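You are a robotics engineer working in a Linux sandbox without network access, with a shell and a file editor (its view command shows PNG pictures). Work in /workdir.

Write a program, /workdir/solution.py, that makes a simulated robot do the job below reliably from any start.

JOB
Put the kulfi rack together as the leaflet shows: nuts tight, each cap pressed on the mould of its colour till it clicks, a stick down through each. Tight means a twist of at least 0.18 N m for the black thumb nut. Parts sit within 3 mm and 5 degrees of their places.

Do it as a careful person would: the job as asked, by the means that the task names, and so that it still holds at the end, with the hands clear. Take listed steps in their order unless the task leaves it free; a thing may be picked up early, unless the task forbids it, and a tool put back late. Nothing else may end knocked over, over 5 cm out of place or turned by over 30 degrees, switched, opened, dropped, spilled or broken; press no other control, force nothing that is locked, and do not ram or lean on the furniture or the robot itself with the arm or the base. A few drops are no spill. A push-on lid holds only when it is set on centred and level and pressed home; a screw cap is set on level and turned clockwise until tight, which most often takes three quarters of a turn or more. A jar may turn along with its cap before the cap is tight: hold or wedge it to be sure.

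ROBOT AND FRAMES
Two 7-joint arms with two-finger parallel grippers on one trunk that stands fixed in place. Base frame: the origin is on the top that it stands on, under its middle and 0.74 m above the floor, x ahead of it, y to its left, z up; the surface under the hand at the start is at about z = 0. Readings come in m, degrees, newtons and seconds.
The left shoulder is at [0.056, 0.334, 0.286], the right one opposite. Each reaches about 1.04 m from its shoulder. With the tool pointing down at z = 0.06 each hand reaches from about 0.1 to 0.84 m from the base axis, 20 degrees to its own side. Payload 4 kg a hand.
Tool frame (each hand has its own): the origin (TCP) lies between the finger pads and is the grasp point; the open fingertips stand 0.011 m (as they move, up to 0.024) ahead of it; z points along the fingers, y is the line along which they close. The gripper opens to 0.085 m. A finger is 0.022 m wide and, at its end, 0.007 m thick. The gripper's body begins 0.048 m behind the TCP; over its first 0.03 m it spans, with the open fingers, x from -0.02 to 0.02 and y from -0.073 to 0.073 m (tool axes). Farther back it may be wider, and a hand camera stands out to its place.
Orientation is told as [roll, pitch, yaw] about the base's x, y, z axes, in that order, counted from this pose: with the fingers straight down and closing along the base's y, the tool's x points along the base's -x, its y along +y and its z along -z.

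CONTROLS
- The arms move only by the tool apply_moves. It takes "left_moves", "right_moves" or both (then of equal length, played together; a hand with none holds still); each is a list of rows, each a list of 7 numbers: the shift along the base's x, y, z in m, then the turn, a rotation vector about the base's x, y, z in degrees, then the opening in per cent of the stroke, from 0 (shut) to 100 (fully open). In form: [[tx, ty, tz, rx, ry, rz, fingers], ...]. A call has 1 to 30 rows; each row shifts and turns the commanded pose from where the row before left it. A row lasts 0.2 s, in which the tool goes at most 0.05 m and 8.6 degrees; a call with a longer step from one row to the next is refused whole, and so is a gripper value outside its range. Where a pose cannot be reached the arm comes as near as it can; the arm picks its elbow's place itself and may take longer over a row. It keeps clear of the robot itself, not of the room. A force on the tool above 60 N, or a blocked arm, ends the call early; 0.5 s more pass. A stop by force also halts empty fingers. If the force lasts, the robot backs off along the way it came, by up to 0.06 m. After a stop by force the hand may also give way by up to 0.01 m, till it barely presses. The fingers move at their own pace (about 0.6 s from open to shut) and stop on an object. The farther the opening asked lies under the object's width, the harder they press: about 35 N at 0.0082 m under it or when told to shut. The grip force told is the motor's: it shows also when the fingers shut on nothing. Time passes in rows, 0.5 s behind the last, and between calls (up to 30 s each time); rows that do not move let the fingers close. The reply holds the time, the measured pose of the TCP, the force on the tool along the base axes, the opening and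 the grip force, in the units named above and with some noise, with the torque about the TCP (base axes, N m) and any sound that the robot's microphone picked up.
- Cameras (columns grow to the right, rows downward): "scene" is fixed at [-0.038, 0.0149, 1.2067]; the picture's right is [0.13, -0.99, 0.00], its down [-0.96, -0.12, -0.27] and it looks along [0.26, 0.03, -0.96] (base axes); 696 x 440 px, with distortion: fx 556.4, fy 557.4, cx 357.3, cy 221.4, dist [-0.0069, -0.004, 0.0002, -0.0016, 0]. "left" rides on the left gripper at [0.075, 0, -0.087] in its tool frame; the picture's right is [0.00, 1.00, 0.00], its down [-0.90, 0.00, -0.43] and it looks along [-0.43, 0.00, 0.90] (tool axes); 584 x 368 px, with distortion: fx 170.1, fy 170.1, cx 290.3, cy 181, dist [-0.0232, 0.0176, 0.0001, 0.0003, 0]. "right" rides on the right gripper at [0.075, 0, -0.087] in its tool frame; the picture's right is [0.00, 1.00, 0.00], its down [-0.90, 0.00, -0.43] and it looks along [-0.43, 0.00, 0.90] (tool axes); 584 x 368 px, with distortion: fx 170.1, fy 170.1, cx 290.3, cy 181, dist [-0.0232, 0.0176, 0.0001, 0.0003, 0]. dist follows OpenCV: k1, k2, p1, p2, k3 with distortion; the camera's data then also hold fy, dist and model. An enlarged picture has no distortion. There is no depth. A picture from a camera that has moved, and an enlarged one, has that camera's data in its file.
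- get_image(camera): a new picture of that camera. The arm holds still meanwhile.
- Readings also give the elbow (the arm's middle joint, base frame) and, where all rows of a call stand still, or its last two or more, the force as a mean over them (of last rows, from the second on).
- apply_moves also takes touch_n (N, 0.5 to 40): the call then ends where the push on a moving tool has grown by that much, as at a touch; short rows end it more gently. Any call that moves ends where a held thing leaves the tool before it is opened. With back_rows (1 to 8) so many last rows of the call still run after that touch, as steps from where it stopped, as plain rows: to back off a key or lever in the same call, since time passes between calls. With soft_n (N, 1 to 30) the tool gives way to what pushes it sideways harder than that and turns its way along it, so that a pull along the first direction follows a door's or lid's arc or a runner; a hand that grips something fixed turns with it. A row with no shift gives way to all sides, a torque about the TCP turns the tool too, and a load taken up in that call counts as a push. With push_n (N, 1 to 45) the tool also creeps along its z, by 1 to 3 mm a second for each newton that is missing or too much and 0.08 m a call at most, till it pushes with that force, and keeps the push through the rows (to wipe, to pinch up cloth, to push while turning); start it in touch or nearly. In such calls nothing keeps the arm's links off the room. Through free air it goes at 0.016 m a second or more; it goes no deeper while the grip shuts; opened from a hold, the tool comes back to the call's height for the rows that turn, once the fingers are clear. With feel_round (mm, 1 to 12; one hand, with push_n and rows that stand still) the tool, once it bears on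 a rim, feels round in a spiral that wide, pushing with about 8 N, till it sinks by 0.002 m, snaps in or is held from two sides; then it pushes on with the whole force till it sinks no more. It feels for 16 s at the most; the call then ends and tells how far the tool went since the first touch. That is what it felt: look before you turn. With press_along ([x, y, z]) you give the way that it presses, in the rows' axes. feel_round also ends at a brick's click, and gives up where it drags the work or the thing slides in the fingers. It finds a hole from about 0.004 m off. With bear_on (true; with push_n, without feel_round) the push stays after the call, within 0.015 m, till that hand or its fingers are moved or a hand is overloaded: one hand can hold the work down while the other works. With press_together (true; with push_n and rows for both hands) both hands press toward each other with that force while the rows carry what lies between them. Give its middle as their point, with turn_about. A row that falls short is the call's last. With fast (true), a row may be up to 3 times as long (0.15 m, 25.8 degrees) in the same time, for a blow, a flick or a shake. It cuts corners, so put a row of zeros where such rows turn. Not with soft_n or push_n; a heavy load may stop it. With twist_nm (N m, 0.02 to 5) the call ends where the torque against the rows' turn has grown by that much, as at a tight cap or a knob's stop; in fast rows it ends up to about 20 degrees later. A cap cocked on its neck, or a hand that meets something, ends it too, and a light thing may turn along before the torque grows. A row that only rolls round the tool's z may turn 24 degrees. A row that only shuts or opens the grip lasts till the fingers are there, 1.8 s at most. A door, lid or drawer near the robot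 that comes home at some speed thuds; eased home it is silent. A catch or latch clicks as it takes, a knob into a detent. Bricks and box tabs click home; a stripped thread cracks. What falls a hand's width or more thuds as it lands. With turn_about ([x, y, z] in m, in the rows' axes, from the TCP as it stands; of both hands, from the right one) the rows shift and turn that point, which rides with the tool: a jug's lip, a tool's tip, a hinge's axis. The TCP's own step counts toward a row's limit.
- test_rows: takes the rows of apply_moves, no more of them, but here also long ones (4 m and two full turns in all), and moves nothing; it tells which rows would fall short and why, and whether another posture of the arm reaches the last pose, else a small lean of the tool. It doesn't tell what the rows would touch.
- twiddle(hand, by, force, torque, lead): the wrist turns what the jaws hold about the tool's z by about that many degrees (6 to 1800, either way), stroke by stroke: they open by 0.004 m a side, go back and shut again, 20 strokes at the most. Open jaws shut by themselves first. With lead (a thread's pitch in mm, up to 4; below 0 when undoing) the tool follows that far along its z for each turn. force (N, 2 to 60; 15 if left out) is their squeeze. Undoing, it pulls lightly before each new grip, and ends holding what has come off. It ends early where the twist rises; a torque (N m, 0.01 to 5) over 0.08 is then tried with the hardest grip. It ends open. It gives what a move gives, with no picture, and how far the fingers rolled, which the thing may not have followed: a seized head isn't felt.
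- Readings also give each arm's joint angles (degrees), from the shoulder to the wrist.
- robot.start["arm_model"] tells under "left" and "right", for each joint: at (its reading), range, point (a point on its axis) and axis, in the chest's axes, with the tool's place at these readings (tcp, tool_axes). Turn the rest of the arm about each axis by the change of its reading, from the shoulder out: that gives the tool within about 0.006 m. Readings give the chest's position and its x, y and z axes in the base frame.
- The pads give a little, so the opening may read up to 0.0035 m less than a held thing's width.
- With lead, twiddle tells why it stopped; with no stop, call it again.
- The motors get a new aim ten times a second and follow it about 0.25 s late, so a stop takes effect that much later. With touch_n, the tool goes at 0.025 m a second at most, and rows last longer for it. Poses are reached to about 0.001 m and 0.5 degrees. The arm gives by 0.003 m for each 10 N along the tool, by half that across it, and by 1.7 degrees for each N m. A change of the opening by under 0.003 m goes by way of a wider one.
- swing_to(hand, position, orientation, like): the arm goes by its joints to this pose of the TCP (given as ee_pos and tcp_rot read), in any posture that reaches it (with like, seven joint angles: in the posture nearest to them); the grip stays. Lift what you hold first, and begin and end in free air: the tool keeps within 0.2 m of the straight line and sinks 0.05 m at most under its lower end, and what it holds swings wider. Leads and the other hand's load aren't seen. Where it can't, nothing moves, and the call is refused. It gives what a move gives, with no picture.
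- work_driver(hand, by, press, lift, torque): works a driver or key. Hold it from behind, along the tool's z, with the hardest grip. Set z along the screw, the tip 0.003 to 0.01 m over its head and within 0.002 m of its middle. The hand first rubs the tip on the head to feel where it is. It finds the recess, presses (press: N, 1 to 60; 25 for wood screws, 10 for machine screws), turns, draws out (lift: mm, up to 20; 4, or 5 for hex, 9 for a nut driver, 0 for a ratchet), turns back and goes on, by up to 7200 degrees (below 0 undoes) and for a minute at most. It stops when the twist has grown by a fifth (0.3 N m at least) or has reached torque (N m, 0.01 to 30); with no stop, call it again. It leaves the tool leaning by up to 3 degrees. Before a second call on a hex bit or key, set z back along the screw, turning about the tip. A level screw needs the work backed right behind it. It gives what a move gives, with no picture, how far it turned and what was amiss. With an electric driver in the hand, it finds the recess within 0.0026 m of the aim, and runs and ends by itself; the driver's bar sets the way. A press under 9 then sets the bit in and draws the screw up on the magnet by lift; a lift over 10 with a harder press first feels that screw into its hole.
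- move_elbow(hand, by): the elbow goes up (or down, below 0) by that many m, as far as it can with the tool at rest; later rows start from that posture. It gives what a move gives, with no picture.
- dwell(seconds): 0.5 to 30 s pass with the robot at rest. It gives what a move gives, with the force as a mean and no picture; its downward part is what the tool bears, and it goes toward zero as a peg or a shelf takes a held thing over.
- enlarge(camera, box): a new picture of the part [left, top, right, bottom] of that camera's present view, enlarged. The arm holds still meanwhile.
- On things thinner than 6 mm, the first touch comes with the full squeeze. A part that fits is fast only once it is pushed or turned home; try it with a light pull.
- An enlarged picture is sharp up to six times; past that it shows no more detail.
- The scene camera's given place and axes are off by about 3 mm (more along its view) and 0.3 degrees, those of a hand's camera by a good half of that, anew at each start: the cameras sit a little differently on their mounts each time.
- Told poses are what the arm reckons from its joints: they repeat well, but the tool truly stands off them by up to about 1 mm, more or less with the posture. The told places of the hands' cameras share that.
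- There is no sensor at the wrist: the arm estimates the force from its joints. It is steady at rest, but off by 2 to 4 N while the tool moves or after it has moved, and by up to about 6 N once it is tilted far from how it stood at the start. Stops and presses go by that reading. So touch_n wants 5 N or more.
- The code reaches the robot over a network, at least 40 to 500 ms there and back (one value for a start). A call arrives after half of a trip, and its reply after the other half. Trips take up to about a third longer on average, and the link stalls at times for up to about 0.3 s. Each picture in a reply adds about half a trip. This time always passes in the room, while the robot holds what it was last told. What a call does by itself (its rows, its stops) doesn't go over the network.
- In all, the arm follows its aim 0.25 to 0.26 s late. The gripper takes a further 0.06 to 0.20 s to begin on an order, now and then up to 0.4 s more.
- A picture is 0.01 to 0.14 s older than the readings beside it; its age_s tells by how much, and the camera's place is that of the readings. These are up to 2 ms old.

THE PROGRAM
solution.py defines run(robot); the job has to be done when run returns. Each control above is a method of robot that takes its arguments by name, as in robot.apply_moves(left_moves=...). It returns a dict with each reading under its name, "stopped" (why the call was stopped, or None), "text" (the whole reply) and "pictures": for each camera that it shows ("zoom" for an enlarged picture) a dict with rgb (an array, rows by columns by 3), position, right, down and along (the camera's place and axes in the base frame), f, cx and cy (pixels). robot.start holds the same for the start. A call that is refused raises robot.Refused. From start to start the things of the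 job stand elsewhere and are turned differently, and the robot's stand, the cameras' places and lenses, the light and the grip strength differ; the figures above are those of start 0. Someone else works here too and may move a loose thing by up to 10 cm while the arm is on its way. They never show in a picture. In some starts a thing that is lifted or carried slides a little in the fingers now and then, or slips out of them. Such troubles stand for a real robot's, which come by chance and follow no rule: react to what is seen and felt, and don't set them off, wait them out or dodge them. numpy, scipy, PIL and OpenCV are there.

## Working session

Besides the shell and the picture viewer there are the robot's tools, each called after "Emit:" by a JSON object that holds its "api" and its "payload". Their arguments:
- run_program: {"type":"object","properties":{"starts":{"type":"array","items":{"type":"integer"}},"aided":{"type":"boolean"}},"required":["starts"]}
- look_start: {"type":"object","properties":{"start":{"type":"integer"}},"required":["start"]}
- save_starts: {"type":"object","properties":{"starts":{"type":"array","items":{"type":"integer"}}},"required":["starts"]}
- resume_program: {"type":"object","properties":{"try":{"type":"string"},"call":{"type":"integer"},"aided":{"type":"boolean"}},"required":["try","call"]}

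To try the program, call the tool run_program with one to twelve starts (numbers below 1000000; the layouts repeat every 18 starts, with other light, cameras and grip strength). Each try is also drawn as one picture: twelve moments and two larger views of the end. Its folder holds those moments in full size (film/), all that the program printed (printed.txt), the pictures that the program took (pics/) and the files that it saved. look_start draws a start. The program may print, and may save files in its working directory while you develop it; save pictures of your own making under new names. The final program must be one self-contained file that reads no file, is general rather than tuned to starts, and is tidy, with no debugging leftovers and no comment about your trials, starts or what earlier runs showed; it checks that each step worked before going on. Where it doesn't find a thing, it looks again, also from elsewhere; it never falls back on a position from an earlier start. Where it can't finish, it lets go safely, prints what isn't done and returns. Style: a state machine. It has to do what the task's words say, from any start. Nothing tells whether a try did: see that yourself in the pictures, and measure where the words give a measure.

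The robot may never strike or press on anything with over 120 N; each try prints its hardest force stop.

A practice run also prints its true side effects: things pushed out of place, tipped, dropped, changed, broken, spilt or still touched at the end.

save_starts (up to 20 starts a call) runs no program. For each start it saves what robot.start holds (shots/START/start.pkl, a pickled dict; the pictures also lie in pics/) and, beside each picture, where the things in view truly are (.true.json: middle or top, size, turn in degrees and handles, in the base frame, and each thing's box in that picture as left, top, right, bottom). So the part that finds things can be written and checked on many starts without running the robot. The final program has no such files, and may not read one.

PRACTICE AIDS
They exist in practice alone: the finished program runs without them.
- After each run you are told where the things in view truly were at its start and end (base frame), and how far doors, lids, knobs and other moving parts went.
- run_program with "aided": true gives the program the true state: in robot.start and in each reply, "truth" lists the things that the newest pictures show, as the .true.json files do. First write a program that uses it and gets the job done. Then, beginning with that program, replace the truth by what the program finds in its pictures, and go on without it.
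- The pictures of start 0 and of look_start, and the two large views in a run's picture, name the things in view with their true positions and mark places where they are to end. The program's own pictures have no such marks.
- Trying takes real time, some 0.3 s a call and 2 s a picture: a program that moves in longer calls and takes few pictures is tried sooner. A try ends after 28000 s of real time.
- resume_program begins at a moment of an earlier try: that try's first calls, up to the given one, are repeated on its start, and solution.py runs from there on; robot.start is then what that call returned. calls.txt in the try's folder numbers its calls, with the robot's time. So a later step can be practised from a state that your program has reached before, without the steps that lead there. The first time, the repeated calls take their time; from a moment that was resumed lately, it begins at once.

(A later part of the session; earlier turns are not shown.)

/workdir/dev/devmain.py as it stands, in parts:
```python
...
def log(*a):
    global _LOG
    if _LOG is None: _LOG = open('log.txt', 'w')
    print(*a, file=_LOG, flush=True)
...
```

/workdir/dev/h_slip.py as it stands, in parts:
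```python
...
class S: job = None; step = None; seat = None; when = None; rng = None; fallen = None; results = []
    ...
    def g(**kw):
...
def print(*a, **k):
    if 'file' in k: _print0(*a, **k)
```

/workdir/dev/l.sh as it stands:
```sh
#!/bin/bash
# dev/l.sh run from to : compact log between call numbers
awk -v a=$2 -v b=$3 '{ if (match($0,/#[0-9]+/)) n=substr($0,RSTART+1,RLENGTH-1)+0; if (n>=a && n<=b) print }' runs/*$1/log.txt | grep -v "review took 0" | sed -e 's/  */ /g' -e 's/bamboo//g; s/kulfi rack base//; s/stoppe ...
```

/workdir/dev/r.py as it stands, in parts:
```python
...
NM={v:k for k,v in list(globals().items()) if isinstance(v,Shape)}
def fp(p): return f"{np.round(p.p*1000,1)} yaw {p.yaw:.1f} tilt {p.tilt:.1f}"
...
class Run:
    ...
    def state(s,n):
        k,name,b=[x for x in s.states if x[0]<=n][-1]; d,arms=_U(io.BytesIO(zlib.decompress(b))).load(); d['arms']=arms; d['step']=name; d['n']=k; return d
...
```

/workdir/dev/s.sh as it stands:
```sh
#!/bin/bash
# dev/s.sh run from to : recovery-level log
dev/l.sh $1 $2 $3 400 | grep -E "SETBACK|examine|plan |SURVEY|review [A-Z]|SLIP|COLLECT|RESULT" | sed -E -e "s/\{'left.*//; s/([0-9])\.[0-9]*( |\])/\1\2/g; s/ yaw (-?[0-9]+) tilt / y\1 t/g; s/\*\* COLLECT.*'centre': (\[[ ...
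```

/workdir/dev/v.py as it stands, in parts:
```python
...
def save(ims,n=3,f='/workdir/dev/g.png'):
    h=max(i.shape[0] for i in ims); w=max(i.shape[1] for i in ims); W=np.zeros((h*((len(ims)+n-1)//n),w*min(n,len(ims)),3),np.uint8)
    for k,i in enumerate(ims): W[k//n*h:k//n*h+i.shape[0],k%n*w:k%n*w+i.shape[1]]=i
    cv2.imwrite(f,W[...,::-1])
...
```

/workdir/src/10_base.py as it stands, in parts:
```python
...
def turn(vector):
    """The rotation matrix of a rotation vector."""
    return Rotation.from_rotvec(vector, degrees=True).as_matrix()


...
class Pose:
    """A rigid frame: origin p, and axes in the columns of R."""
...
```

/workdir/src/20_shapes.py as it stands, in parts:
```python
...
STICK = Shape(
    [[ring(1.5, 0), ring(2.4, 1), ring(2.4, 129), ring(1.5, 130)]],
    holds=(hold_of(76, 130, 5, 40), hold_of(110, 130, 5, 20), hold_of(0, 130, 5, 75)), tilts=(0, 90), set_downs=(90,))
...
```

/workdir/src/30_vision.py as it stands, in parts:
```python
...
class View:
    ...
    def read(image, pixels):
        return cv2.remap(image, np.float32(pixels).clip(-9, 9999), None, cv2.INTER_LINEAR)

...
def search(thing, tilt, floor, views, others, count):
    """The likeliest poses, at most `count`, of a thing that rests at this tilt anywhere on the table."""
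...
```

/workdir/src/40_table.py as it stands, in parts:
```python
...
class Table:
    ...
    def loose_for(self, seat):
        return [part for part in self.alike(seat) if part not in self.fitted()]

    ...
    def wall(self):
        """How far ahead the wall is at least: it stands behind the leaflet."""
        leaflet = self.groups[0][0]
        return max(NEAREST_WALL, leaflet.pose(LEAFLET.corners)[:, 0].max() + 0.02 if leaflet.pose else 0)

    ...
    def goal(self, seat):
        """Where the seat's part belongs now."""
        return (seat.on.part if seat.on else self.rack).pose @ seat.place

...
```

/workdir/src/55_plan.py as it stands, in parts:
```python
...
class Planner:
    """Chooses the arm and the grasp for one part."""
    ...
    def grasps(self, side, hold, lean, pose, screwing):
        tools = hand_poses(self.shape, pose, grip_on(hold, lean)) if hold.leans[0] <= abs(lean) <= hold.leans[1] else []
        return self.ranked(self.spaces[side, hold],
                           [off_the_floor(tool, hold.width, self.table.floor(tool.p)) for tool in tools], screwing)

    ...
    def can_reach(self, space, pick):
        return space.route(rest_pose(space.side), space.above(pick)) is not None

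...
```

```bash
cd /workdir && dev/l.sh 033_start23 660 705 200; echo; dev/s.sh 033_start23 928 1300 170
```

```text
 #662 fit STICK  (8, 8, 1) s 0.75 n 207 d [ 5.5 1.2 -0. ] [ 356.3 -363. 4. ] yaw 0.1 tilt 0.8 |  stick err [ 2.1 -1.4 0. ] tilt 2
 #663 fit BROWN_TRAY dark (8, 8, 3) s 0.65 n 358 d [ 0.5 1.2 -0.3] [ 339.8 -353.6 -0.7] yaw -85.1 tilt 0.0 | brown tray err [-0.2 -0.6 -0.7] tilt 0
 #664  {'touch_n': 12} -> [ 352.5 -363.3 172.3] yaw -179.5 tilt 179.7 F [1.6, -0.7, 0.7] w 0.0209 g 0.1 q3 -24.3  stop 
 #665 fit STICK  (8, 8, 1) s 0.75 n 206 d [ 3.6 -0.8 0. ] [ 356.6 -362.8 3.3] yaw -85.0 tilt 0.6 |  stick err [ 1.2 -1.3 -0.7] tilt 2
 #666 fit BROWN_TRAY dark (8, 8, 3) s 0.66 n 354 d [-0.1 0.6 0.6] [ 339.7 -353. -0.2] yaw -85.1 tilt 0.0 | brown tray err [-0.3 -0. -0.2] tilt 0
 #668  {'touch_n': 7} -> [ 352.6 -361.9 117.9] yaw -179.5 tilt 179.7 F [0.1, 0.2, 0.5] w 0.0209 g 0.1 q3 -23.4  stop 
[1325s #670] GRASP stick for the orange cap
[1328s #672] CARRY stick for the orange cap
 ** SLIP stick for the orange cap carry 9 10
 !! SETBACK the right arm was stopped: the held thing left the tool (practice) {'left': [-74.4, 16.0, -11.6, 103.2, 3.9, 61.7, -3.8], 'right': [32.7, 31.1, -46.9, 84.7, 23.5, 74.2, -25.1]}
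[1333s #674] RECOVER stick for the orange cap
 review STICK  MISSING
 review took 4.7
[1335s #677] CHOOSE stick for the orange cap
 ** COLLECT [] {'name': ' stick', 'centre': [0.284, 0.078, 0.077], 'size': [0.005, 0.005, 0.13], 'yaw': 15.0, 'tilt': 7, 'foot_top_z': [0.012, 0.142]}
[1335s #679] INSPECT stick for the orange cap
 #687 examine 4v lead [ 342. -242. 69.] 15s NOTHING
[1350s #687] CHOOSE stick for the orange cap
[1350s #687] INSPECT stick for the orange cap
 #695 examine 4v lead [ 349. -322. 69.] 16s NOTHING
[1375s #695] CHOOSE stick for the orange cap
[1375s #695] INSPECT stick for the orange cap
 #703 examine 4v lead [284. 79. 206.] 17s NOTHING
[1402s #703] CHOOSE stick for the orange cap
 plan 46.8s None
[1402s #703] SURVEY stick for the orange cap

 ** RESULT stick for the orange cap carry 674 [284 78 77] t7 FAIL@928
 #936 examine 4v lead [53 -755 0] 14s mid [54 -753 1] tilt 89 | no truth near
 plan 39.2s None
 plan 39.4s right cost 6 w 0 pick [53 -790 25] y90 t179 place [326 -73 25] y-135 t180 spot [254 -146 2] y45 t90.0
 !! SETBACK the fingers have missed the stick for the blue cap 
 #957 examine 4v lead [52 -753 1] 14s mid [53 -766 0] tilt 91 | no truth near
 plan 41.4s None
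 plan 38.6s right cost 12 w 0 pick [53 -803 25] y90 t179 place [326 -73 25] y-135 t180 spot [254 -146 2] y45 t90.0
 !! SETBACK the fingers have missed the stick for the blue cap 
 #978 examine 4v lead [52 -766 0] 12s NOTHING
 plan 36.3s None
[2142s #978] SURVEY stick for the blue cap
 review STICK  [282 87 8] y-0 t2 s 0.47
 #1010 examine 4v lead [285 87 73] 15s mid [285 78 73] tilt 5 |  stick err [1 -0 -4] tilt 7
 plan 1.6s left cost 0 w 0 pick [287 81 122] y134 t174 place [225 79 125] y132 t179 spot None
 ** SLIP stick for the blue cap aim 1 2
 !! SETBACK the left arm was stopped: the held thing left the tool (practice) 
 review STICK  [160 335 2] y-67 t90 s 0.78
 TRUE [0.185, 0.277, 0]
 #1041 examine 4v lead [186 276 2] 10s mid [186 275 3] tilt 90 |  stick err [0 -2 0] tilt 90
 plan 0.5s right cost 15 w 0 pick [203 232 25] y-67 t145 place [236 72 122] y147 t125 spot None
 !! SETBACK the blue cap is not where it was expected 
 review CAP blue MISSING
 !! SETBACK the rack is not where it was expected 
 review CAP blue MISSING
 !! SETBACK the blue cap is not where it was expected 
 review CAP blue MISSING
 !! SETBACK the rack is not where it was expected 
 review CAP blue MISSING
 !! SETBACK the blue cap is not where it was expected 
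 review CAP blue MISSING
 !! SETBACK the rack is not where it was expected 
 review CAP blue MISSING
 !! SETBACK the blue cap is not where it was expected 
 review CAP blue MISSING
 !! SETBACK the rack is not where it was expected 
 review CAP blue MISSING
 !! SETBACK the blue cap is not where it was expected 
 review CAP blue MISSING
 !! SETBACK the rack is not where it was expected 
 review CAP blue MISSING
 !! SETBACK the blue cap is not where it was expected 
 review CAP blue MISSING
 !! SETBACK the right arm has no clear way 
 review CAP blue MISSING
[2482s #1161] SURVEY stick for the blue cap
 review CAP blue MISSING
 review STICK  MISSING
 ** RESULT stick for the blue cap aim 1023 [185 277 2] t90 FAIL@1190
```

```bash
cd /workdir && cat dev/v.py | head -30; cat > dev/t20.py <<'E'
exec(open('/workdir/dev/r.py').read())
import time
R=Run('033_start23'); d=R.state(703); T=d['table']
seat=next(s for s in T.seats if not s.part); goal=T.goal(seat); print(seat.name,fp(goal), 'wall',T.wall())
for t in T.things: print(NM[t.shape],t.look,t.found,t.pose and fp(t.pose))
for part in T.loose_for(seat):
    if part.found:
        P=Planner(T,part,d['effort'].shunned)
        for (side,hold),sp in P.spaces.items():
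            for lean in (0,-10,-20,10,20):
                print(side,hold.bite,lean,len(P.grasps(side,hold,lean,part.pose,False)),len(P.grasps(side,hold,lean,goal,False)))
ims=[cv2.imread(R.pic[n]) for n in sorted(R.pic) if 775<=n<=782 or 696<=n<=703]
h=400
ims=[cv2.resize(i,(int(i.shape[1]*h/i.shape[0]),h)) for i in ims]
w=max(i.shape[1] for i in ims); ims=[np.pad(i,((0,0),(0,w-i.shape[1]),(0,0))) for i in ims]
cv2.imwrite('dev/g.png',np.vstack([np.hstack(ims[:4]),np.hstack(ims[4:8])]))
E
OMP_NUM_THREADS=1 python dev/t20.py
```

```text
import glob,pickle,time,sys
for f in sorted(glob.glob('/workdir/src/*.py')): exec(compile(open(f).read(),f,'exec'))
np.set_printoptions(precision=4,suppress=True,linewidth=200)
def load(f,off=None,cover=True):
    p=pickle.load(open(f,'rb')); st=p['state']
    cam=min(SIDES,key=lambda s:norm(tool_pose(st,s)(EYE.p)-p['position']))
    if p['position'][2]>.8: cam='scene'
    corr=Pose() if cam=='scene' or off is None else Pose(tool_pose(st,cam).R@off[cam])
    v=View(p,cam,corr).without(robot_solids(st,cam) if cover else ()); v.p=p; v.cam=cam; return v
def draw(view,items,scale=1,others=()):
    im=cv2.resize(np.uint8(view.rgb*255*(0.6+0.4*view.clear[...,None])+(1-view.clear[...,None])*[0,0,50]),None,fx=scale,fy=scale,interpolation=cv2.INTER_CUBIC)
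    for t,pose in items:
        for v,pts,out in visible_edges(t,pose,[view],[o for o in others if o is not t]):
            for u in (v.project(pts)+.5)*scale-.5: cv2.circle(im,tuple(int(round(x)) for x in u),0,(255,0,0) if t.look not in('pink','orange') else (0,255,255),-1)
    return im
def save(ims,n=3,f='/workdir/dev/g.png'):
    h=max(i.shape[0] for i in ims); w=max(i.shape[1] for i in ims); W=np.zeros((h*((len(ims)+n-1)//n),w*min(n,len(ims)),3),np.uint8)
    for k,i in enumerate(ims): W[k//n*h:k//n*h+i.shape[0],k%n*w:k%n*w+i.shape[1]]=i
    cv2.imwrite(f,W[...,::-1])
def offsets(d):
    off={}
    for h in SIDES:
        ps=[pickle.load(open(f'/workdir/runs/{d}/f_{h}100_{s}.pkl','rb')) for s in(-1,1)]
        off[h]=-fit(Thing(pads(ps[0]['state'][h+'_width']),'dark'),Pose(),[View(p,h,tool_pose(p['state'],h).inverse) for p in ps],(6,6,6),(0,0,0)).pose.p
    return off
def ortho(v,frame,z,hx,hy,res=.5,tick=20):
    xs=np.arange(-hx,hx,res); ys=np.arange(hy,-hy,-res); G=np.stack([*np.meshgrid(xs,ys),np.full((len(ys),len(xs)),z)],-1)*MM
    im=np.uint8(v.read(v.rgb,v.project(frame(G)))**.8*255).copy()
    for x in range(-hx//tick*tick,hx,tick):
        cv2.putText(im,str(x),(int((x+hx)/res),10),0,.33,(255,255,0))
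stick for the orange cap [283.3  79.   11. ] yaw 180.0 tilt 0.1 wall 0.7439573454737117
LEAFLET bright True [606.3 -66.5   0. ] yaw -96.1 tilt 0.0
RACK bright True [312.3  79.   -1. ] yaw 180.0 tilt 0.1
BLACK_TRAY dark True [339.6 284.    0.5] yaw 90.7 tilt 0.0
BROWN_TRAY dark True [ 339.7 -353.    -0.2] yaw -85.1 tilt 0.0
CAP pink True [397.1  78.1  68.9] yaw 180.0 tilt 0.1
MOULD pink True [399.3  79.    6.9] yaw 180.0 tilt 0.1
CAP green True [341.6  78.4  69. ] yaw 180.0 tilt 0.1
MOULD green True [341.3  79.    6.9] yaw 180.0 tilt 0.1
CAP orange True [283.4  79.1  69. ] yaw 180.0 tilt 0.1
MOULD orange True [283.3  79.    7. ] yaw 180.0 tilt 0.1
CAP blue True [225.4  79.1  69. ] yaw 180.0 tilt 0.1
MOULD blue True [225.3  79.    7. ] yaw 180.0 tilt 0.1
STICK bamboo True [397.1  78.1  10.9] yaw 180.0 tilt 0.1
STICK bamboo True [439.4   1.9   2.6] yaw -175.4 tilt 90.2
STICK bamboo True [341.5  78.3  11. ] yaw 180.0 tilt 0.1
STICK bamboo False [283.8  79.1 140.9] yaw -123.5 tilt 0.2
NUT black True [437.4  79.   51.9] yaw 180.0 tilt 0.1
NUT black True [187.4  79.1  52. ] yaw 180.0 tilt 0.1
left 0.04 0 0 19
left 0.04 -10 0 19
left 0.04 -20 0 21
left 0.04 10 0 17
left 0.04 20 0 14
left 0.02 0 0 19
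left 0.02 -10 0 19
left 0.02 -20 0 21
left 0.02 10 0 17
left 0.02 20 0 15
left 0.075 0 0 0
left 0.075 -10 0 0
left 0.075 -20 0 0
left 0.075 10 0 0
left 0.075 20 0 0
right 0.04 0 0 19
right 0.04 -10 0 20
right 0.04 -20 0 20
right 0.04 10 0 18
right 0.04 20 0 17
right 0.02 0 0 19
right 0.02 -10 0 20
right 0.02 -20 0 20
right 0.02 10 0 18
right 0.02 20 0 17
right 0.075 0 0 0
right 0.075 -10 0 0
right 0.075 -20 0 0
right 0.075 10 0 0
right 0.075 20 0 0
```

View /workdir/dev/g.png

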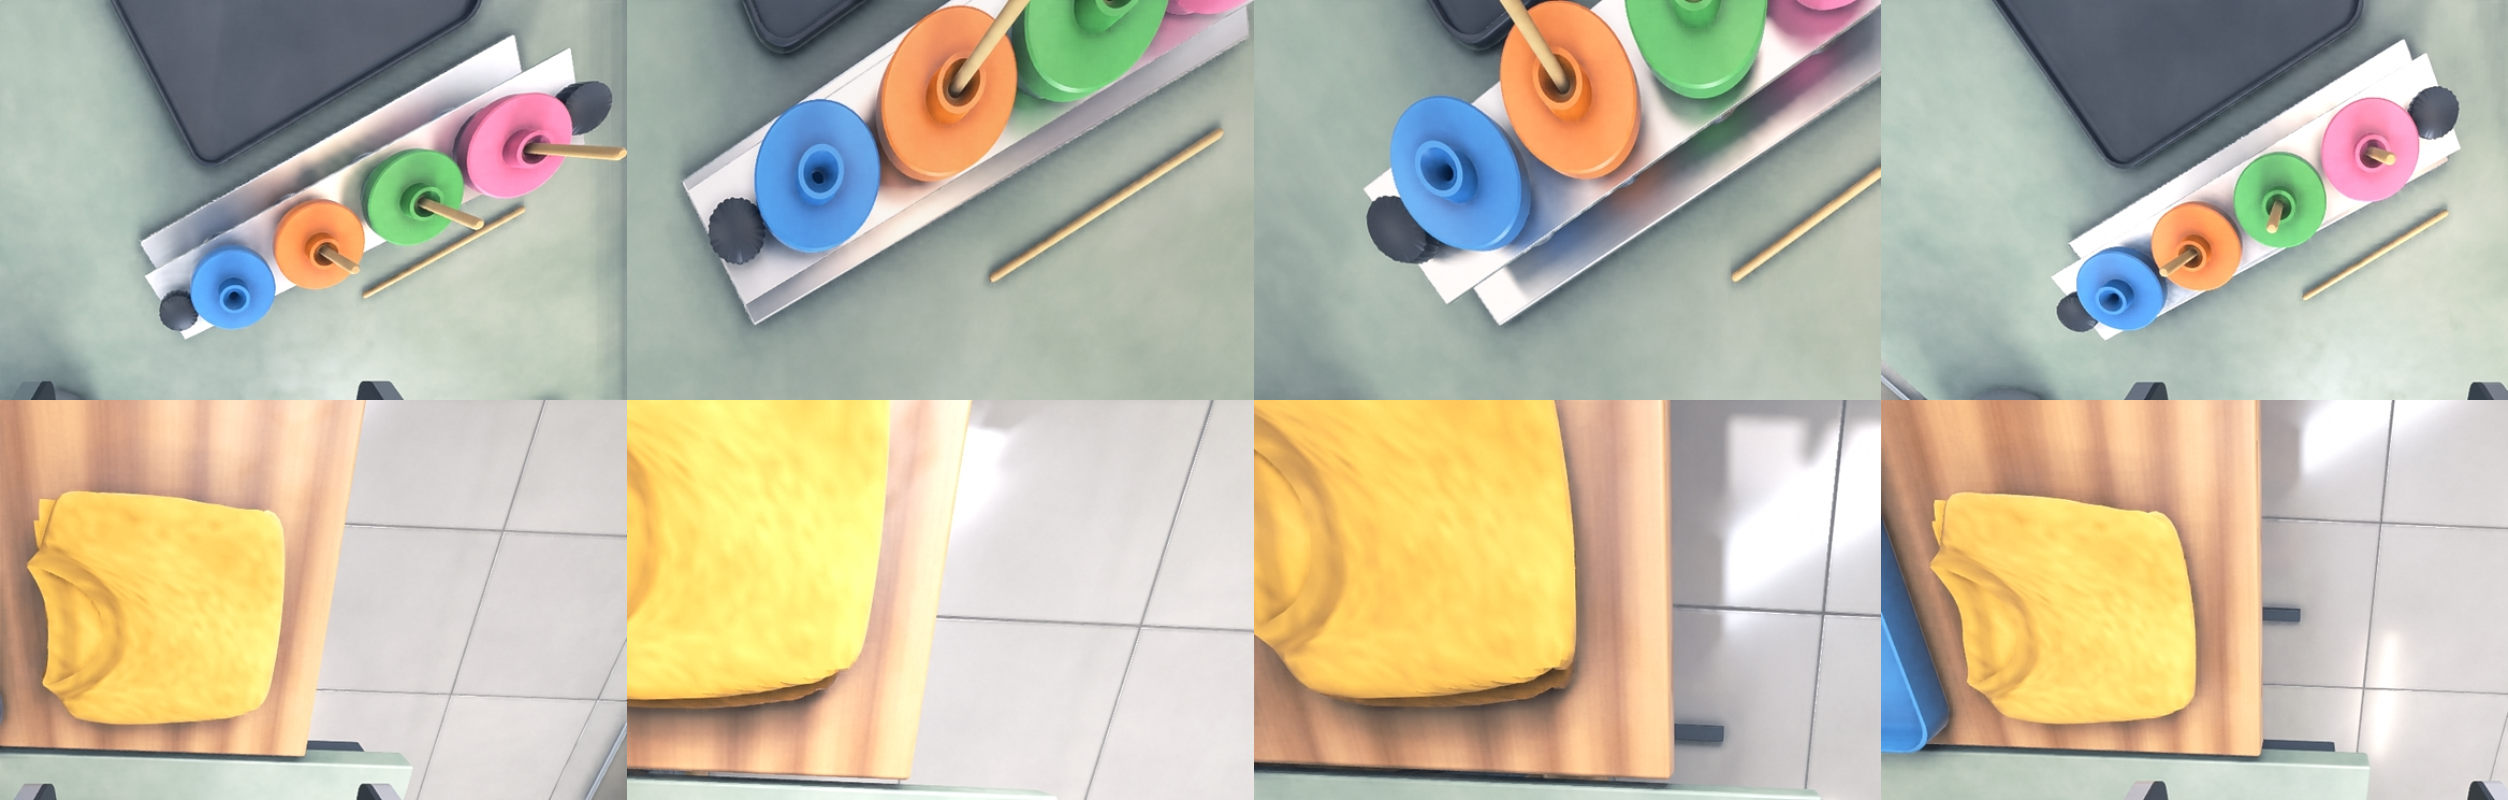

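```bash
cd /workdir && echo "--- s34"; dev/s.sh 033_start34 43 80 170; dev/s.sh 033_start34 473 645 170; echo "--- s35"; dev/s.sh 033_start35 46 222 170; echo "--- s30";  dev/s.sh 033_start30 485 627 170
```

```text
--- s34
 review GUIDE bright MISSING
 TRUE [0.33, -0.42, 0]
 #56 examine 4v lead [337 -413 22] 17s mid [331 -420 32] tilt 45 | holed guide err [1 -0 0] tilt 44
 plan 0.5s None
[125s #56] SURVEY guide
 plan 0.5s None
[184s #80] SURVEY guide
 ** RESULT guide carry 43 [330 -420 32] t44 FAIL@80
 plan 0.7s left cost 0 w 0 pick [417 85 79] y147 t180 place [361 -41 83] y137 t180 spot None
 review STICK  [349 -82 2] y-94 t90 s 0.73
 TRUE [0.344, -0.151, 0]
 #486 examine 4v lead [345 -147 2] 16s mid [346 -150 9] tilt 95 |  stick err [2 1 0] tilt 85
 plan 22.9s right cost 16 w 0 pick [341 -209 26] y85 t160 place [441 -158 26] y-135 t165 spot [354 -246 2] y45 t90.0
 #514 examine 4v lead [399 -200 4] 14s mid [404 -202 4] tilt 90 |  stick err [2 0 1] tilt 90
 plan 1.7s left cost 14 w 0 pick [437 -168 24] y44 t140 place [314 -90 126] y23 t130 spot None
 !! SETBACK the green cap is not where it was expected 
 review CAP green MISSING
 !! SETBACK the green cap is not where it was expected 
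 review CAP green MISSING
 !! SETBACK the left arm has no clear way 
 review CAP green MISSING
 !! SETBACK the green cap is not where it was expected 
 review CAP green MISSING
 !! SETBACK the green cap is not where it was expected 
 review CAP green MISSING
 !! SETBACK the green cap is not where it was expected 
 review CAP green MISSING
 !! SETBACK the green cap is not where it was expected 
 review CAP green MISSING
 !! SETBACK the left arm has no clear way 
 review CAP green MISSING
 !! SETBACK the green cap is not where it was expected 
 review CAP green MISSING
 !! SETBACK the rack is not where it was expected 
 review CAP green MISSING
 !! SETBACK the rack is not where it was expected 
 review CAP green MISSING
 !! SETBACK the green cap is not where it was expected 
 review CAP green MISSING
 !! SETBACK the green cap is not where it was expected 
 review CAP green MISSING
[1187s #623] SURVEY stick for the green cap
 review CAP green MISSING
 review STICK  [157 -134 2] y48 t89 s 0.65
 ** RESULT stick for the green cap carry 473 [344 -151 8] t85 FAIL@645
--- s35
 review GUIDE bright MISSING
 TRUE [0.299, -0.158, 0]
 #59 examine 4v lead [299 -158 21] 17s mid [297 -160 10] tilt 12 | holed guide err [-1 -1 -0] tilt 10
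 plan 0.4s left cost 2 w 0 pick [299 -158 35] y121 t168 place [263 -176 64] y121 t180 spot None
 !! SETBACK the fingers have missed the guide 
 #84 examine 4v lead [298 -158 10] 16s mid [299 -158 0] tilt 14 | holed guide err [0 0 -10] tilt 10
 plan 1.7s right cost 11 w 0 pick [293 -154 37] y-58 t143 place [260 -170 65] y-59 t145 spot None
 !! SETBACK the fingers have missed the guide 
 #109 examine 4v lead [301 -164 0] 16s mid [302 -157 2] tilt 0 | holed guide err [-2 -1 -7] tilt 15
 plan 1.4s right cost 8 w 0 pick [290 -138 28] y122 t180 place [252 -157 64] y121 t180 spot None
 !! SETBACK the fingers met something over the guide 
 #128 examine 4v lead [303 -156 4] 16s mid [302 -157 3] tilt 0 | holed guide err [-2 -1 -7] tilt 15
 plan 1.5s right cost 12 w 0 pick [290 -138 28] y-58 t180 place [252 -157 64] y-59 t180 spot None
 !! SETBACK the fingers met something over the guide 
 #148 examine 4v lead [303 -159 4] 17s mid [302 -157 3] tilt 0 | holed guide err [-2 -1 -7] tilt 15
 plan 1.2s left cost 12 w 0 pick [316 -179 22] y122 t155 place [277 -199 65] y121 t155 spot None
 !! SETBACK the fingers have missed the guide 
 #179 examine 4v lead [302 -155 4] 15s mid [304 -155 2] tilt 0 | holed guide err [-1 -0 -6] tilt 15
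 plan 0.9s right cost 15 w 0 pick [317 -177 22] y121 t155 place [277 -199 65] y121 t155 spot None
 !! SETBACK the fingers met something over the guide 
 #202 examine 4v lead [303 -153 3] 17s mid [303 -156 2] tilt 0 | holed guide err [-2 -1 -6] tilt 15
 plan 0.7s left cost 16 w 0 pick [314 -175 20] y121 t180 place [275 -195 64] y121 t180 spot None
 !! SETBACK the fingers have missed the guide 
 ** RESULT guide aim 46 [299 -158 11] t10 FAIL@222
--- s30
 review STICK  [352 -183 2] y-1 t89 s 0.63
 TRUE [0.42, -0.185, 0]
 #498 examine 4v lead [418 -185 2] 17s mid [420 -184 3] tilt 90 |  stick err [-0 0 1] tilt 90
 plan 50.1s left cost 5 w 0 pick [457 -185 25] y-1 t179 place [480 518 25] y90 t180 spot [480 415 2] y90 t90.0
 !! SETBACK the fingers met something over the stick for the pink cap 
 #521 examine 4v lead [420 -185 3] 16s mid [420 -184 3] tilt 90 |  stick err [-0 0 1] tilt 90
 plan 57.7s left cost 10 w 0 pick [457 -184 25] y-0 t179 place [480 518 25] y90 t180 spot [480 415 2] y90 t90.0
 !! SETBACK the fingers met something over the stick for the pink cap 
 #540 examine 4v lead [420 -185 3] 14s mid [419 -184 3] tilt 90 |  stick err [-0 0 1] tilt 90
 plan 56.7s left cost 13 w 0 pick [457 -184 25] y179 t179 place [480 518 25] y-90 t180 spot [480 415 2] y90 t90.0
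 !! SETBACK the fingers met something over the stick for the pink cap 
 #559 examine 4v lead [419 -185 3] 13s mid [419 -184 3] tilt 90 |  stick err [-0 1 1] tilt 90
 plan 49.2s left cost 17 w 0 pick [457 -184 25] y-0 t179 place [480 518 25] y90 t180 spot [480 415 2] y90 t90.0
 !! SETBACK the fingers met something over the stick for the pink cap 
 #578 examine 4v lead [420 -185 3] 16s mid [419 -184 4] tilt 90 |  stick err [-0 1 1] tilt 90
 plan 60.7s left cost 20 w 0 pick [457 -184 25] y179 t179 place [480 518 25] y-90 t180 spot [480 415 2] y90 t90.0
 !! SETBACK the fingers met something over the stick for the pink cap 
 #597 examine 4v lead [419 -185 4] 17s mid [419 -184 4] tilt 90 |  stick err [-0 1 1] tilt 90
 plan 61.2s left cost 25 w 0 pick [457 -184 25] y-0 t179 place [480 518 25] y90 t180 spot [480 415 2] y90 t90.0
 !! SETBACK the fingers met something over the stick for the pink cap 
 #616 examine 4v lead [421 -185 4] 17s mid [419 -184 4] tilt 90 |  stick err [-0 1 1] tilt 90
 plan 70.7s left cost 27 w 0 pick [450 -184 26] y179 t154 place [480 511 26] y-90 t155 spot [480 415 2] y90 t90.0
 !! SETBACK the fingers met something over the stick for the pink cap 
 ** RESULT stick for the pink cap carry 485 [420 -185 2] t90 FAIL@627
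```

```bash
cd /workdir && dev/l.sh 033_start30 498 514 220; cat > dev/t20.py <<'E'
exec(open('/workdir/dev/r.py').read())
import time
R=Run('033_start23'); d=R.state(703); T=d['table']
seat=next(s for s in T.seats if not s.part); goal=T.goal(seat)
for part in T.loose_for(seat):
    if part.found:
        P=Planner(T,part,d['effort'].shunned)
        for (side,hold),sp in P.spaces.items():
            for src in (part.pose, part.pose @ Pose(2 * STICK.middle, turn(Y * 180))):
              for lean in (90,-90,-55):
                g=P.grasps(side,hold,lean,src,False)
                print(side,hold.bite,lean,[(round(c,1),np.round(t.p*1e3),P.can_reach(sp,t)) for c,t in g])
        print([fp(s) for s in P.free_spots][:60:4])
R=Run('033_start30'); d=R.state(500); T=d['table']
for t in T.things: print(NM[t.shape],t.look,t.found,t.pose and fp(t.pose))
ims=[cv2.imread(R.pic[n])[...,::-1] for n in sorted(R.pic) if 496<=n<=514]
h=400
save([cv2.resize(i,(int(i.shape[1]*h/i.shape[0]),h)) for i in ims[:6]])
E
OMP_NUM_THREADS=1 python dev/t20.py
```

```text
 #498 examine 4v lead [ 418. -185. 2.] 17s mid [ 420. -184. 3.] tilt 90 |  stick err [-0.2 0.6 1.2] tilt 90
[989s #498] CHOOSE stick for the pink cap
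 plan 50.1s left cost 5.0 w 0.005 pick [ 457.7 -185.1 25.5] yaw -1.1 tilt 179.8 place [480. 518. 25.5] yaw 90.0 tilt 180.0 spot [480. 415. 2.4] yaw 90.0 tilt 90.0
[989s #498] REACH stick for the pink cap
 #502 move_elbow -> [409.1 -12.1 146.9] yaw 32.4 tilt 179.7 F [-0.6, -2.6, -1.4] w 0.0211 g 0.0 q3 -8.3  stop 
 #505 fit STICK  (8, 8, 1) s 0.71 n 271 d [ 0.8 -1. -0.1] [ 355.7 -184.3 3.1] yaw 179.0 tilt 89.9 |  stick err [ 0.7 -0.4 1.1] tilt 90
 #506  {'touch_n': 12} -> [ 459. -185.9 80.3] yaw -1.0 tilt 179.8 F [-1.7, -2.1, 0.6] w 0.0211 g 0.0 q3 -16.0  stop 
 #507 fit STICK  (8, 8, 1) s 0.71 n 271 d [-0.3 0.2 -0.1] [ 355.4 -184.1 3.2] yaw 179.0 tilt 90.1 |  stick err [ 0.4 -0.2 1.1] tilt 90
 #509  {'touch_n': 7} -> [ 458.7 -186.9 34.4] yaw -1.0 tilt 179.5 F [-0.4, -1.9, 2.6] w 0.0211 g 0.1 q3 -14.4  stop STOP
 #510  {'touch_n': 7} -> [ 457.8 -186.7 30.7] yaw -1.0 tilt 179.6 F [-0.7, -1.5, 2.6] w 0.0211 g 0.1 q3 -14.4  stop STOP
 !! SETBACK the fingers met something over the stick for the pink cap {'left': [46.6, 62.8, -14.4, 55.3, 14.4, 63.0, 121.1], 'right': [-60.2, 15.2, 6.6, 103.9, -2.0, 61.2, 2.3]}
[1049s #510] RECOVER stick for the pink cap
[1052s #513] CHOOSE stick for the pink cap
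[1052s #513] INSPECT stick for the pink cap
left 0.04 90 []
left 0.04 -90 []
left 0.04 -55 []
left 0.04 90 []
left 0.04 -90 []
left 0.04 -55 []
left 0.02 90 []
left 0.02 -90 []
left 0.02 -55 []
left 0.02 90 []
left 0.02 -90 []
left 0.02 -55 []
left 0.075 90 []
left 0.075 -90 []
left 0.075 -55 []
left 0.075 90 []
left 0.075 -90 []
left 0.075 -55 []
right 0.04 90 []
right 0.04 -90 []
right 0.04 -55 []
right 0.04 90 []
right 0.04 -90 []
right 0.04 -55 []
right 0.02 90 []
right 0.02 -90 []
right 0.02 -55 []
right 0.02 90 []
right 0.02 -90 []
right 0.02 -55 []
right 0.075 90 []
right 0.075 -90 []
right 0.075 -55 []
right 0.075 90 []
right 0.075 -90 []
right 0.075 -55 []
['[155.  -80.    2.4] yaw -0.0 tilt 90.0', '[285.  -80.    2.4] yaw 180.0 tilt 90.0', '[275.  -80.    2.4] yaw -0.0 tilt 90.0', '[405.  -80.    2.4] yaw 180.0 tilt 90.0', '[394.  -86.    2.4] yaw 45.0 tilt 90.0', '[140.  -65.    2.4] yaw 90.0 tilt 90.0', '[ 355.  -140.     2.4] yaw -0.0 tilt 90.0', '[480.   95.    2.4] yaw 90.0 tilt 90.0', '[415.  480.    2.4] yaw -0.0 tilt 90.0', '[480.  545.    2.4] yaw -90.0 tilt 90.0']
LEAFLET bright True [592.7 -25.8  -0.1] yaw -92.2 tilt 0.0
RACK bright True [352.6 -27.9  -1.1] yaw -90.7 tilt 0.1
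BLACK_TRAY dark True [339.6 286.5  -0.8] yaw 90.8 tilt 0.0
BROWN_TRAY dark True [ 346.4 -349.7   -0.7] yaw -92.0 tilt 0.0
CAP pink True [353.6  59.   68.9] yaw -90.7 tilt 0.1
MOULD pink True [353.6  59.1   6.9] yaw -90.7 tilt 0.1
CAP green True [353.    1.   68.9] yaw -90.7 tilt 0.1
MOULD green True [353.    1.1   6.9] yaw -90.7 tilt 0.1
CAP orange True [352.3 -57.   68.8] yaw -90.7 tilt 0.1
MOULD orange True [352.3 -56.9   6.8] yaw -90.7 tilt 0.1
CAP blue True [ 351.6 -115.    68.8] yaw -90.7 tilt 0.1
MOULD blue True [ 351.6 -114.9    6.8] yaw -90.7 tilt 0.1
STICK bamboo True [ 354.8 -183.2    2.9] yaw 178.9 tilt 89.8
STICK bamboo True [ 361.5 -280.5    4.2] yaw -91.9 tilt 1.6
STICK bamboo True [ 358.9 -322.     4. ] yaw -0.0 tilt 1.0
STICK bamboo True [ 357.7 -361.4    4.2] yaw -91.9 tilt 1.4
NUT black True [ 351.2 -153.    51.7] yaw -90.7 tilt 0.1
NUT black True [354.1  97.   52. ] yaw -90.7 tilt 0.1
```

View /workdir/dev/g.png

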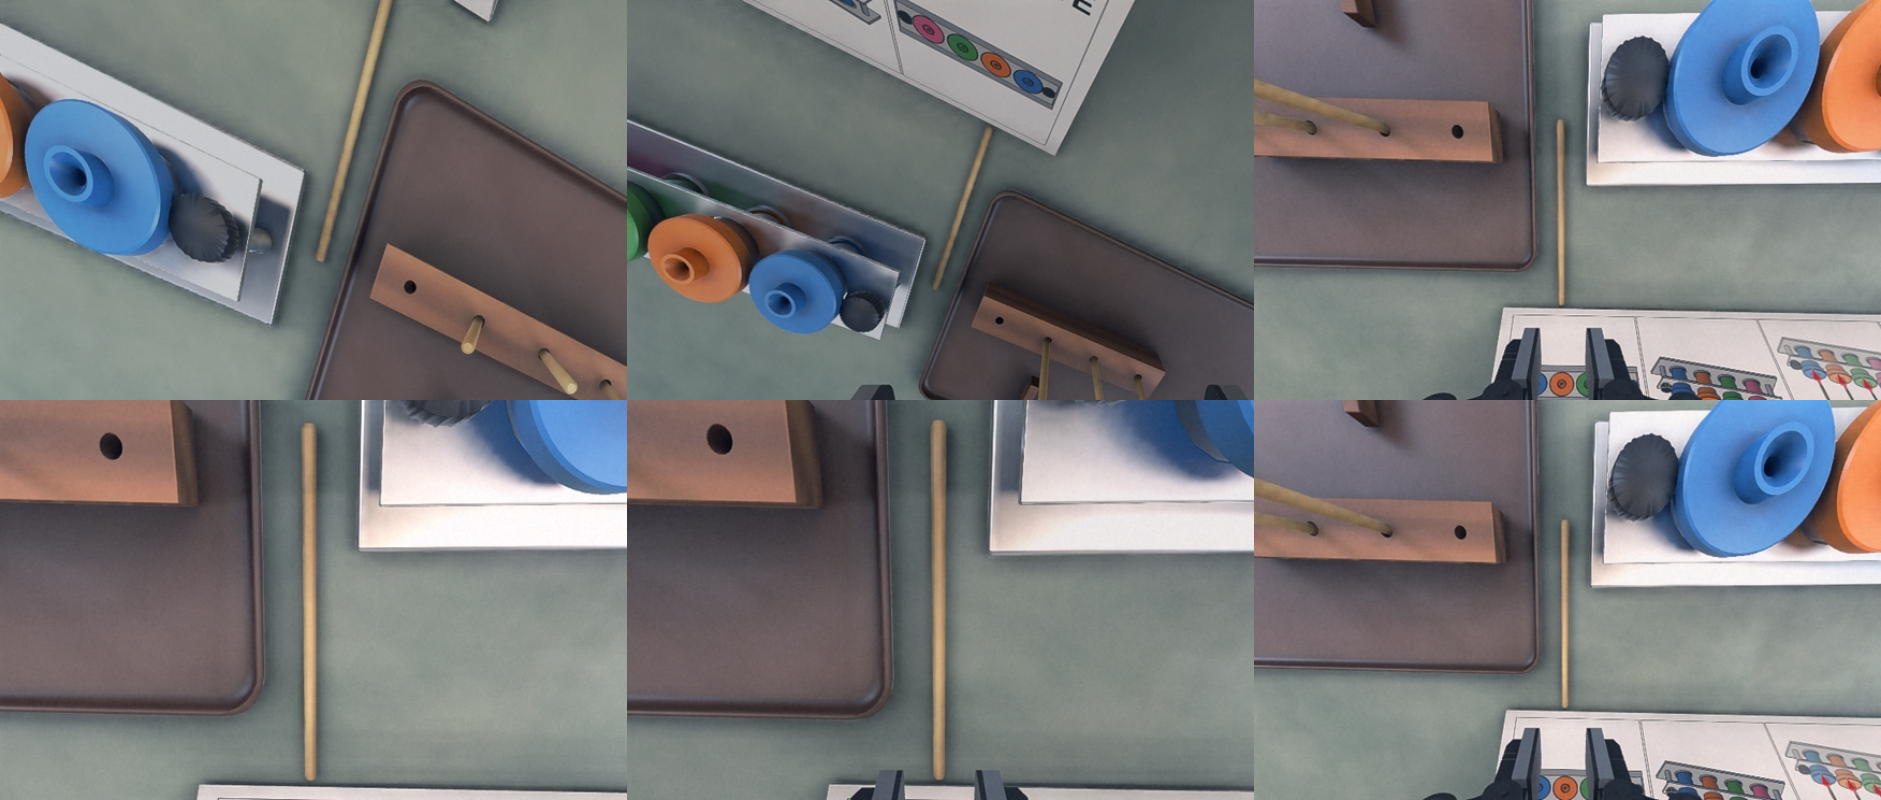

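```bash
cd /workdir && cat > dev/t21.py <<'E'
import glob,re
for f in sorted(glob.glob('/workdir/runs/03[23]_*/log.txt')):
    lean=None; step=''; out=[]
    for l in open(f):
        m=re.search(r'plan .* place .* tilt ([\d.]+) spot (None)?',l)
        if m: lean=180-float(m[1]) if m[2] else None
        m=re.match(r'\[\d+s #(\d+)\] (\w+) (.*)',l)
        if m:
            step=m[2]
            if lean and lean>30 and 'stick' in m[3]:
                if step=='AIM': out.append(f'\n{f[14:25]} #{m[1]} lean {lean:.0f}:')
                if step in('VERIFY',): out.append('VERIFY')
                act=True
            else: act=False
        elif lean and act and step in('AIM','INSERT','VERIFY'):
            m=re.search(r'fit (\w+) .* s ([\d.]+) n (\d+) d (\[.*?\]).*?(err (\[.*\])|no truth)',l)
            if m and step=='AIM' and m[1]!='STICK': out.append(f"{m[1][0]} {m[2]} d{re.sub(' +',' ',m[4])}")
            if 'SETBACK' in l: out.append('!!'+l.split('SETBACK')[1].split('{')[0][-28:])
    print(' '.join(out)[:1800])
E
python dev/t21.py | grep -v '^$' | cut -c1-230 | head -70
```

```text
032_start33 #796 lean 40: B 0.55 d[-1. -3.1 -0. ] C 0.60 d[ 0.8 -0.7 -0. ] C 0.59 d[ 0.7 -0.6 -0.3] B 0.46 d[ 1.1 -0.3 -0.2] C 0.71 d[-0.2 -0.2 -0.1] C 0.72 d[-0.4 -0. -0.5] VERIFY 
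032_start33 #1005 lean 40: B 0.34 d[ 0.4 -1.4 -0.2] C 0.60 d[-1.3 -0.7 0. ] C 0.61 d[-1.2 -0.7 0. ] B 0.47 d[ 0.9 -0.7 -0.5] C 0.71 d[-1.4 -0.1 -0. ] C 0.72 d[-1.5 -0. -0.1] VERIFY
033_start21 #617 lean 50: !!ng left the tool (practice)  
033_start21 #680 lean 50: R 0.43 d[-3.4 1. -0.2] C 0.62 d[ 2.6 -0. 0.1] C 0.64 d[ 1.8 -0.9 1.7] R 0.49 d[0.6 0.3 0.4] C 0.66 d[ 2. -0.2 0.2] C 0.68 d[ 1.6 -1.1 1.4] VERIFY
033_start22 #651 lean 55: R 0.07 d[-6.6 0.4 0.3] !!s not where it was expected  
033_start22 #785 lean 55: R 0.00 d[0. 0. 0.] !!s not where it was expected  
033_start22 #792 lean 55: R 0.24 d[3.3 0.9 0.4] !!s not where it was expected 
033_start23 #644 lean 55: R 0.59 d[-1.2 2. -1.8] C 0.50 d[ 0.2 0.2 -0. ] C 0.50 d[ 0.1 -0.4 -0.6] R 0.52 d[-0.2 -0.1 -0.7] C 0.62 d[ 0.2 -0.7 0.1] C 0.62 d[ 0.2 -0.4 0.4] VERIFY 
033_start23 #1055 lean 55: R 0.55 d[ 0.6 -2.2 0.1] C 0.67 d[-0.2 -0.2 0. ] C 0.68 d[0.1 0.1 0.2] R 0.45 d[ 0.4 -0.4 0.2] C 0.08 d[0. 0.3 0. ] C 0.07 d[-0.4 0.2 0.5] !!s not where it was expected  
033_start23 #1066 lean 55: R 0.00 d[0. 0. 0.] !!s not where it was expected  
033_start23 #1073 lean 55: R 0.47 d[-0.3 -0.9 0.3] C 0.46 d[0.2 0.1 0. ] C 0.48 d[-0.7 0.5 0.4] R 0.46 d[0.7 0.5 0.4] C 0.07 d[-0.5 0.4 0. ] C 0.07 d[-0.3 0.2 0.4] !!s not where it was expected  
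033_start23 #1084 lean 55: R 0.00 d[0. 0. 0.] !!s not where it was expected  
033_start23 #1091 lean 55: R 0.47 d[ 0.1 -0.9 0.2] C 0.44 d[0.4 0.4 0. ] C 0.43 d[-0.4 0.6 0.3] R 0.45 d[0.8 0.3 0.7] C 0.06 d[ 3.8 -2. -0. ] C 0.04 d[-0.2 1.3 0.8] !!s not where it was expected  
033_start23 #1102 lean 55: R 0.00 d[0. 0. 0.] !!s not where it was expected  
033_start23 #1109 lean 55: R 0.46 d[ 0. -0.2 0.1] C 0.46 d[0.3 0.2 0. ] C 0.47 d[-0.6 0.5 0.6] R 0.46 d[0.3 0. 0.3] C 0.08 d[-0.5 0.4 0. ] C 0.08 d[-0.5 0.3 0.3] !!s not where it was expected  
033_start23 #1120 lean 55: R 0.00 d[0. 0. 0.] !!s not where it was expected  
033_start23 #1127 lean 55: R 0.48 d[-0.2 0.2 0.2] C 0.45 d[0.2 0.4 0. ] C 0.47 d[-0.8 0.6 0.6] R 0.48 d[ 0.3 -0.2 0.2] C 0.10 d[-0. 0.3 0. ] C 0.10 d[0. 0.1 0.5] !!s not where it was expected  
033_start23 #1138 lean 55: R 0.00 d[0. 0. 0.] !!s not where it was expected  
033_start23 #1145 lean 55: R 0.43 d[0.3 1.5 0.1] C 0.43 d[ 0. -0.4 0. ] C 0.42 d[ 0.1 -0.3 0.2] R 0.47 d[ 0. -1.7 0. ] C 0.05 d[ 3.5 -0.8 -0. ] C 0.04 d[-0.8 -0.3 1.1] !!s not where it was expected 
033_start34 #531 lean 50: B 0.75 d[-2.8 -3.9 -0.3] C 0.04 d[-0.5 -2.2 -0. ] C 0.04 d[2.8 1.3 2.5] !!s not where it was expected  
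033_start34 #538 lean 50: B 0.49 d[-0.6 2.9 -1.1] C 0.03 d[0.6 0.4 0. ] C 0.03 d[ 0.7 0.6 -0. ] !!s not where it was expected  
033_start34 #549 lean 50: B 0.68 d[ 0.3 -3. 0.2] C 0.05 d[-1.5 1.8 0. ] C 0.06 d[-2.3 0.6 -1. ] !!s not where it was expected  
033_start34 #556 lean 50: B 0.49 d[-0.4 3. -0.6] C 0.03 d[0.6 0.2 0. ] C 0.04 d[2.1 2.9 0.7] !!s not where it was expected  
033_start34 #565 lean 50: B 0.60 d[ 3.2 0.9 -0.1] C 0.02 d[ 0.5 0.3 -0. ] C 0.03 d[ 1.3 0.5 -0.8] !!s not where it was expected  
033_start34 #572 lean 50: B 0.57 d[0.7 0.3 0.3] C 0.03 d[-0.2 1.9 -0. ] C 0.03 d[-0.7 1.4 -1.2] !!s not where it was expected  
033_start34 #583 lean 50: B 0.74 d[-2.7 -3.7 0.2] C 0.04 d[-1. 2. 0.] C 0.07 d[-0.8 4. 3.3] !!s not where it was expected  
033_start34 #590 lean 50: B 0.00 d[0. 0. 0.] !!s not where it was expected  
033_start34 #597 lean 50: B 0.00 d[0. 0. 0.] !!s not where it was expected  
033_start34 #606 lean 50: B 0.58 d[ 2.3 3.3 -0.2] C 0.02 d[-1.4 0.3 -0. ] C 0.03 d[-1.2 1.9 -1.5] !!s not where it was expected  
033_start34 #613 lean 50: B 0.58 d[0.7 0.7 0.2] C 0.02 d[-0.8 0.4 -0. ] C 0.02 d[-1. 0.2 -0.2] !!s not where it was expected  
033_start34 #788 lean 55: B 0.46 d[-0.2 1.6 0.2] C 0.59 d[-0. -1.1 0.1] C 0.60 d[-0.1 -0.6 0.5] B 0.68 d[ 0.6 -0.1 0.4] C 0.47 d[-0.7 -1. -0.1] C 0.48 d[-0.8 -1.5 -0.8] VERIFY
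033_start35 #781 lean 55: B 0.00 d[0. 0. 0.] !!s not where it was expected  
033_start35 #788 lean 55: B 0.00 d[0. 0. 0.] !!s not where it was expected  
033_start35 #796 lean 55: B 0.55 d[ 0.4 -2.8 -0.3] C 0.63 d[ 0.8 -0.4 -0.1] C 0.66 d[ 0.8 1. -1.4] B 0.60 d[1.8 0.8 0.6] C 0.60 d[ 1.1 -0.6 -0.2] C 0.69 d[-0.6 1.7 -3.3] VERIFY 
033_start35 #825 lean 45: !!ng left the tool (practice) 
```

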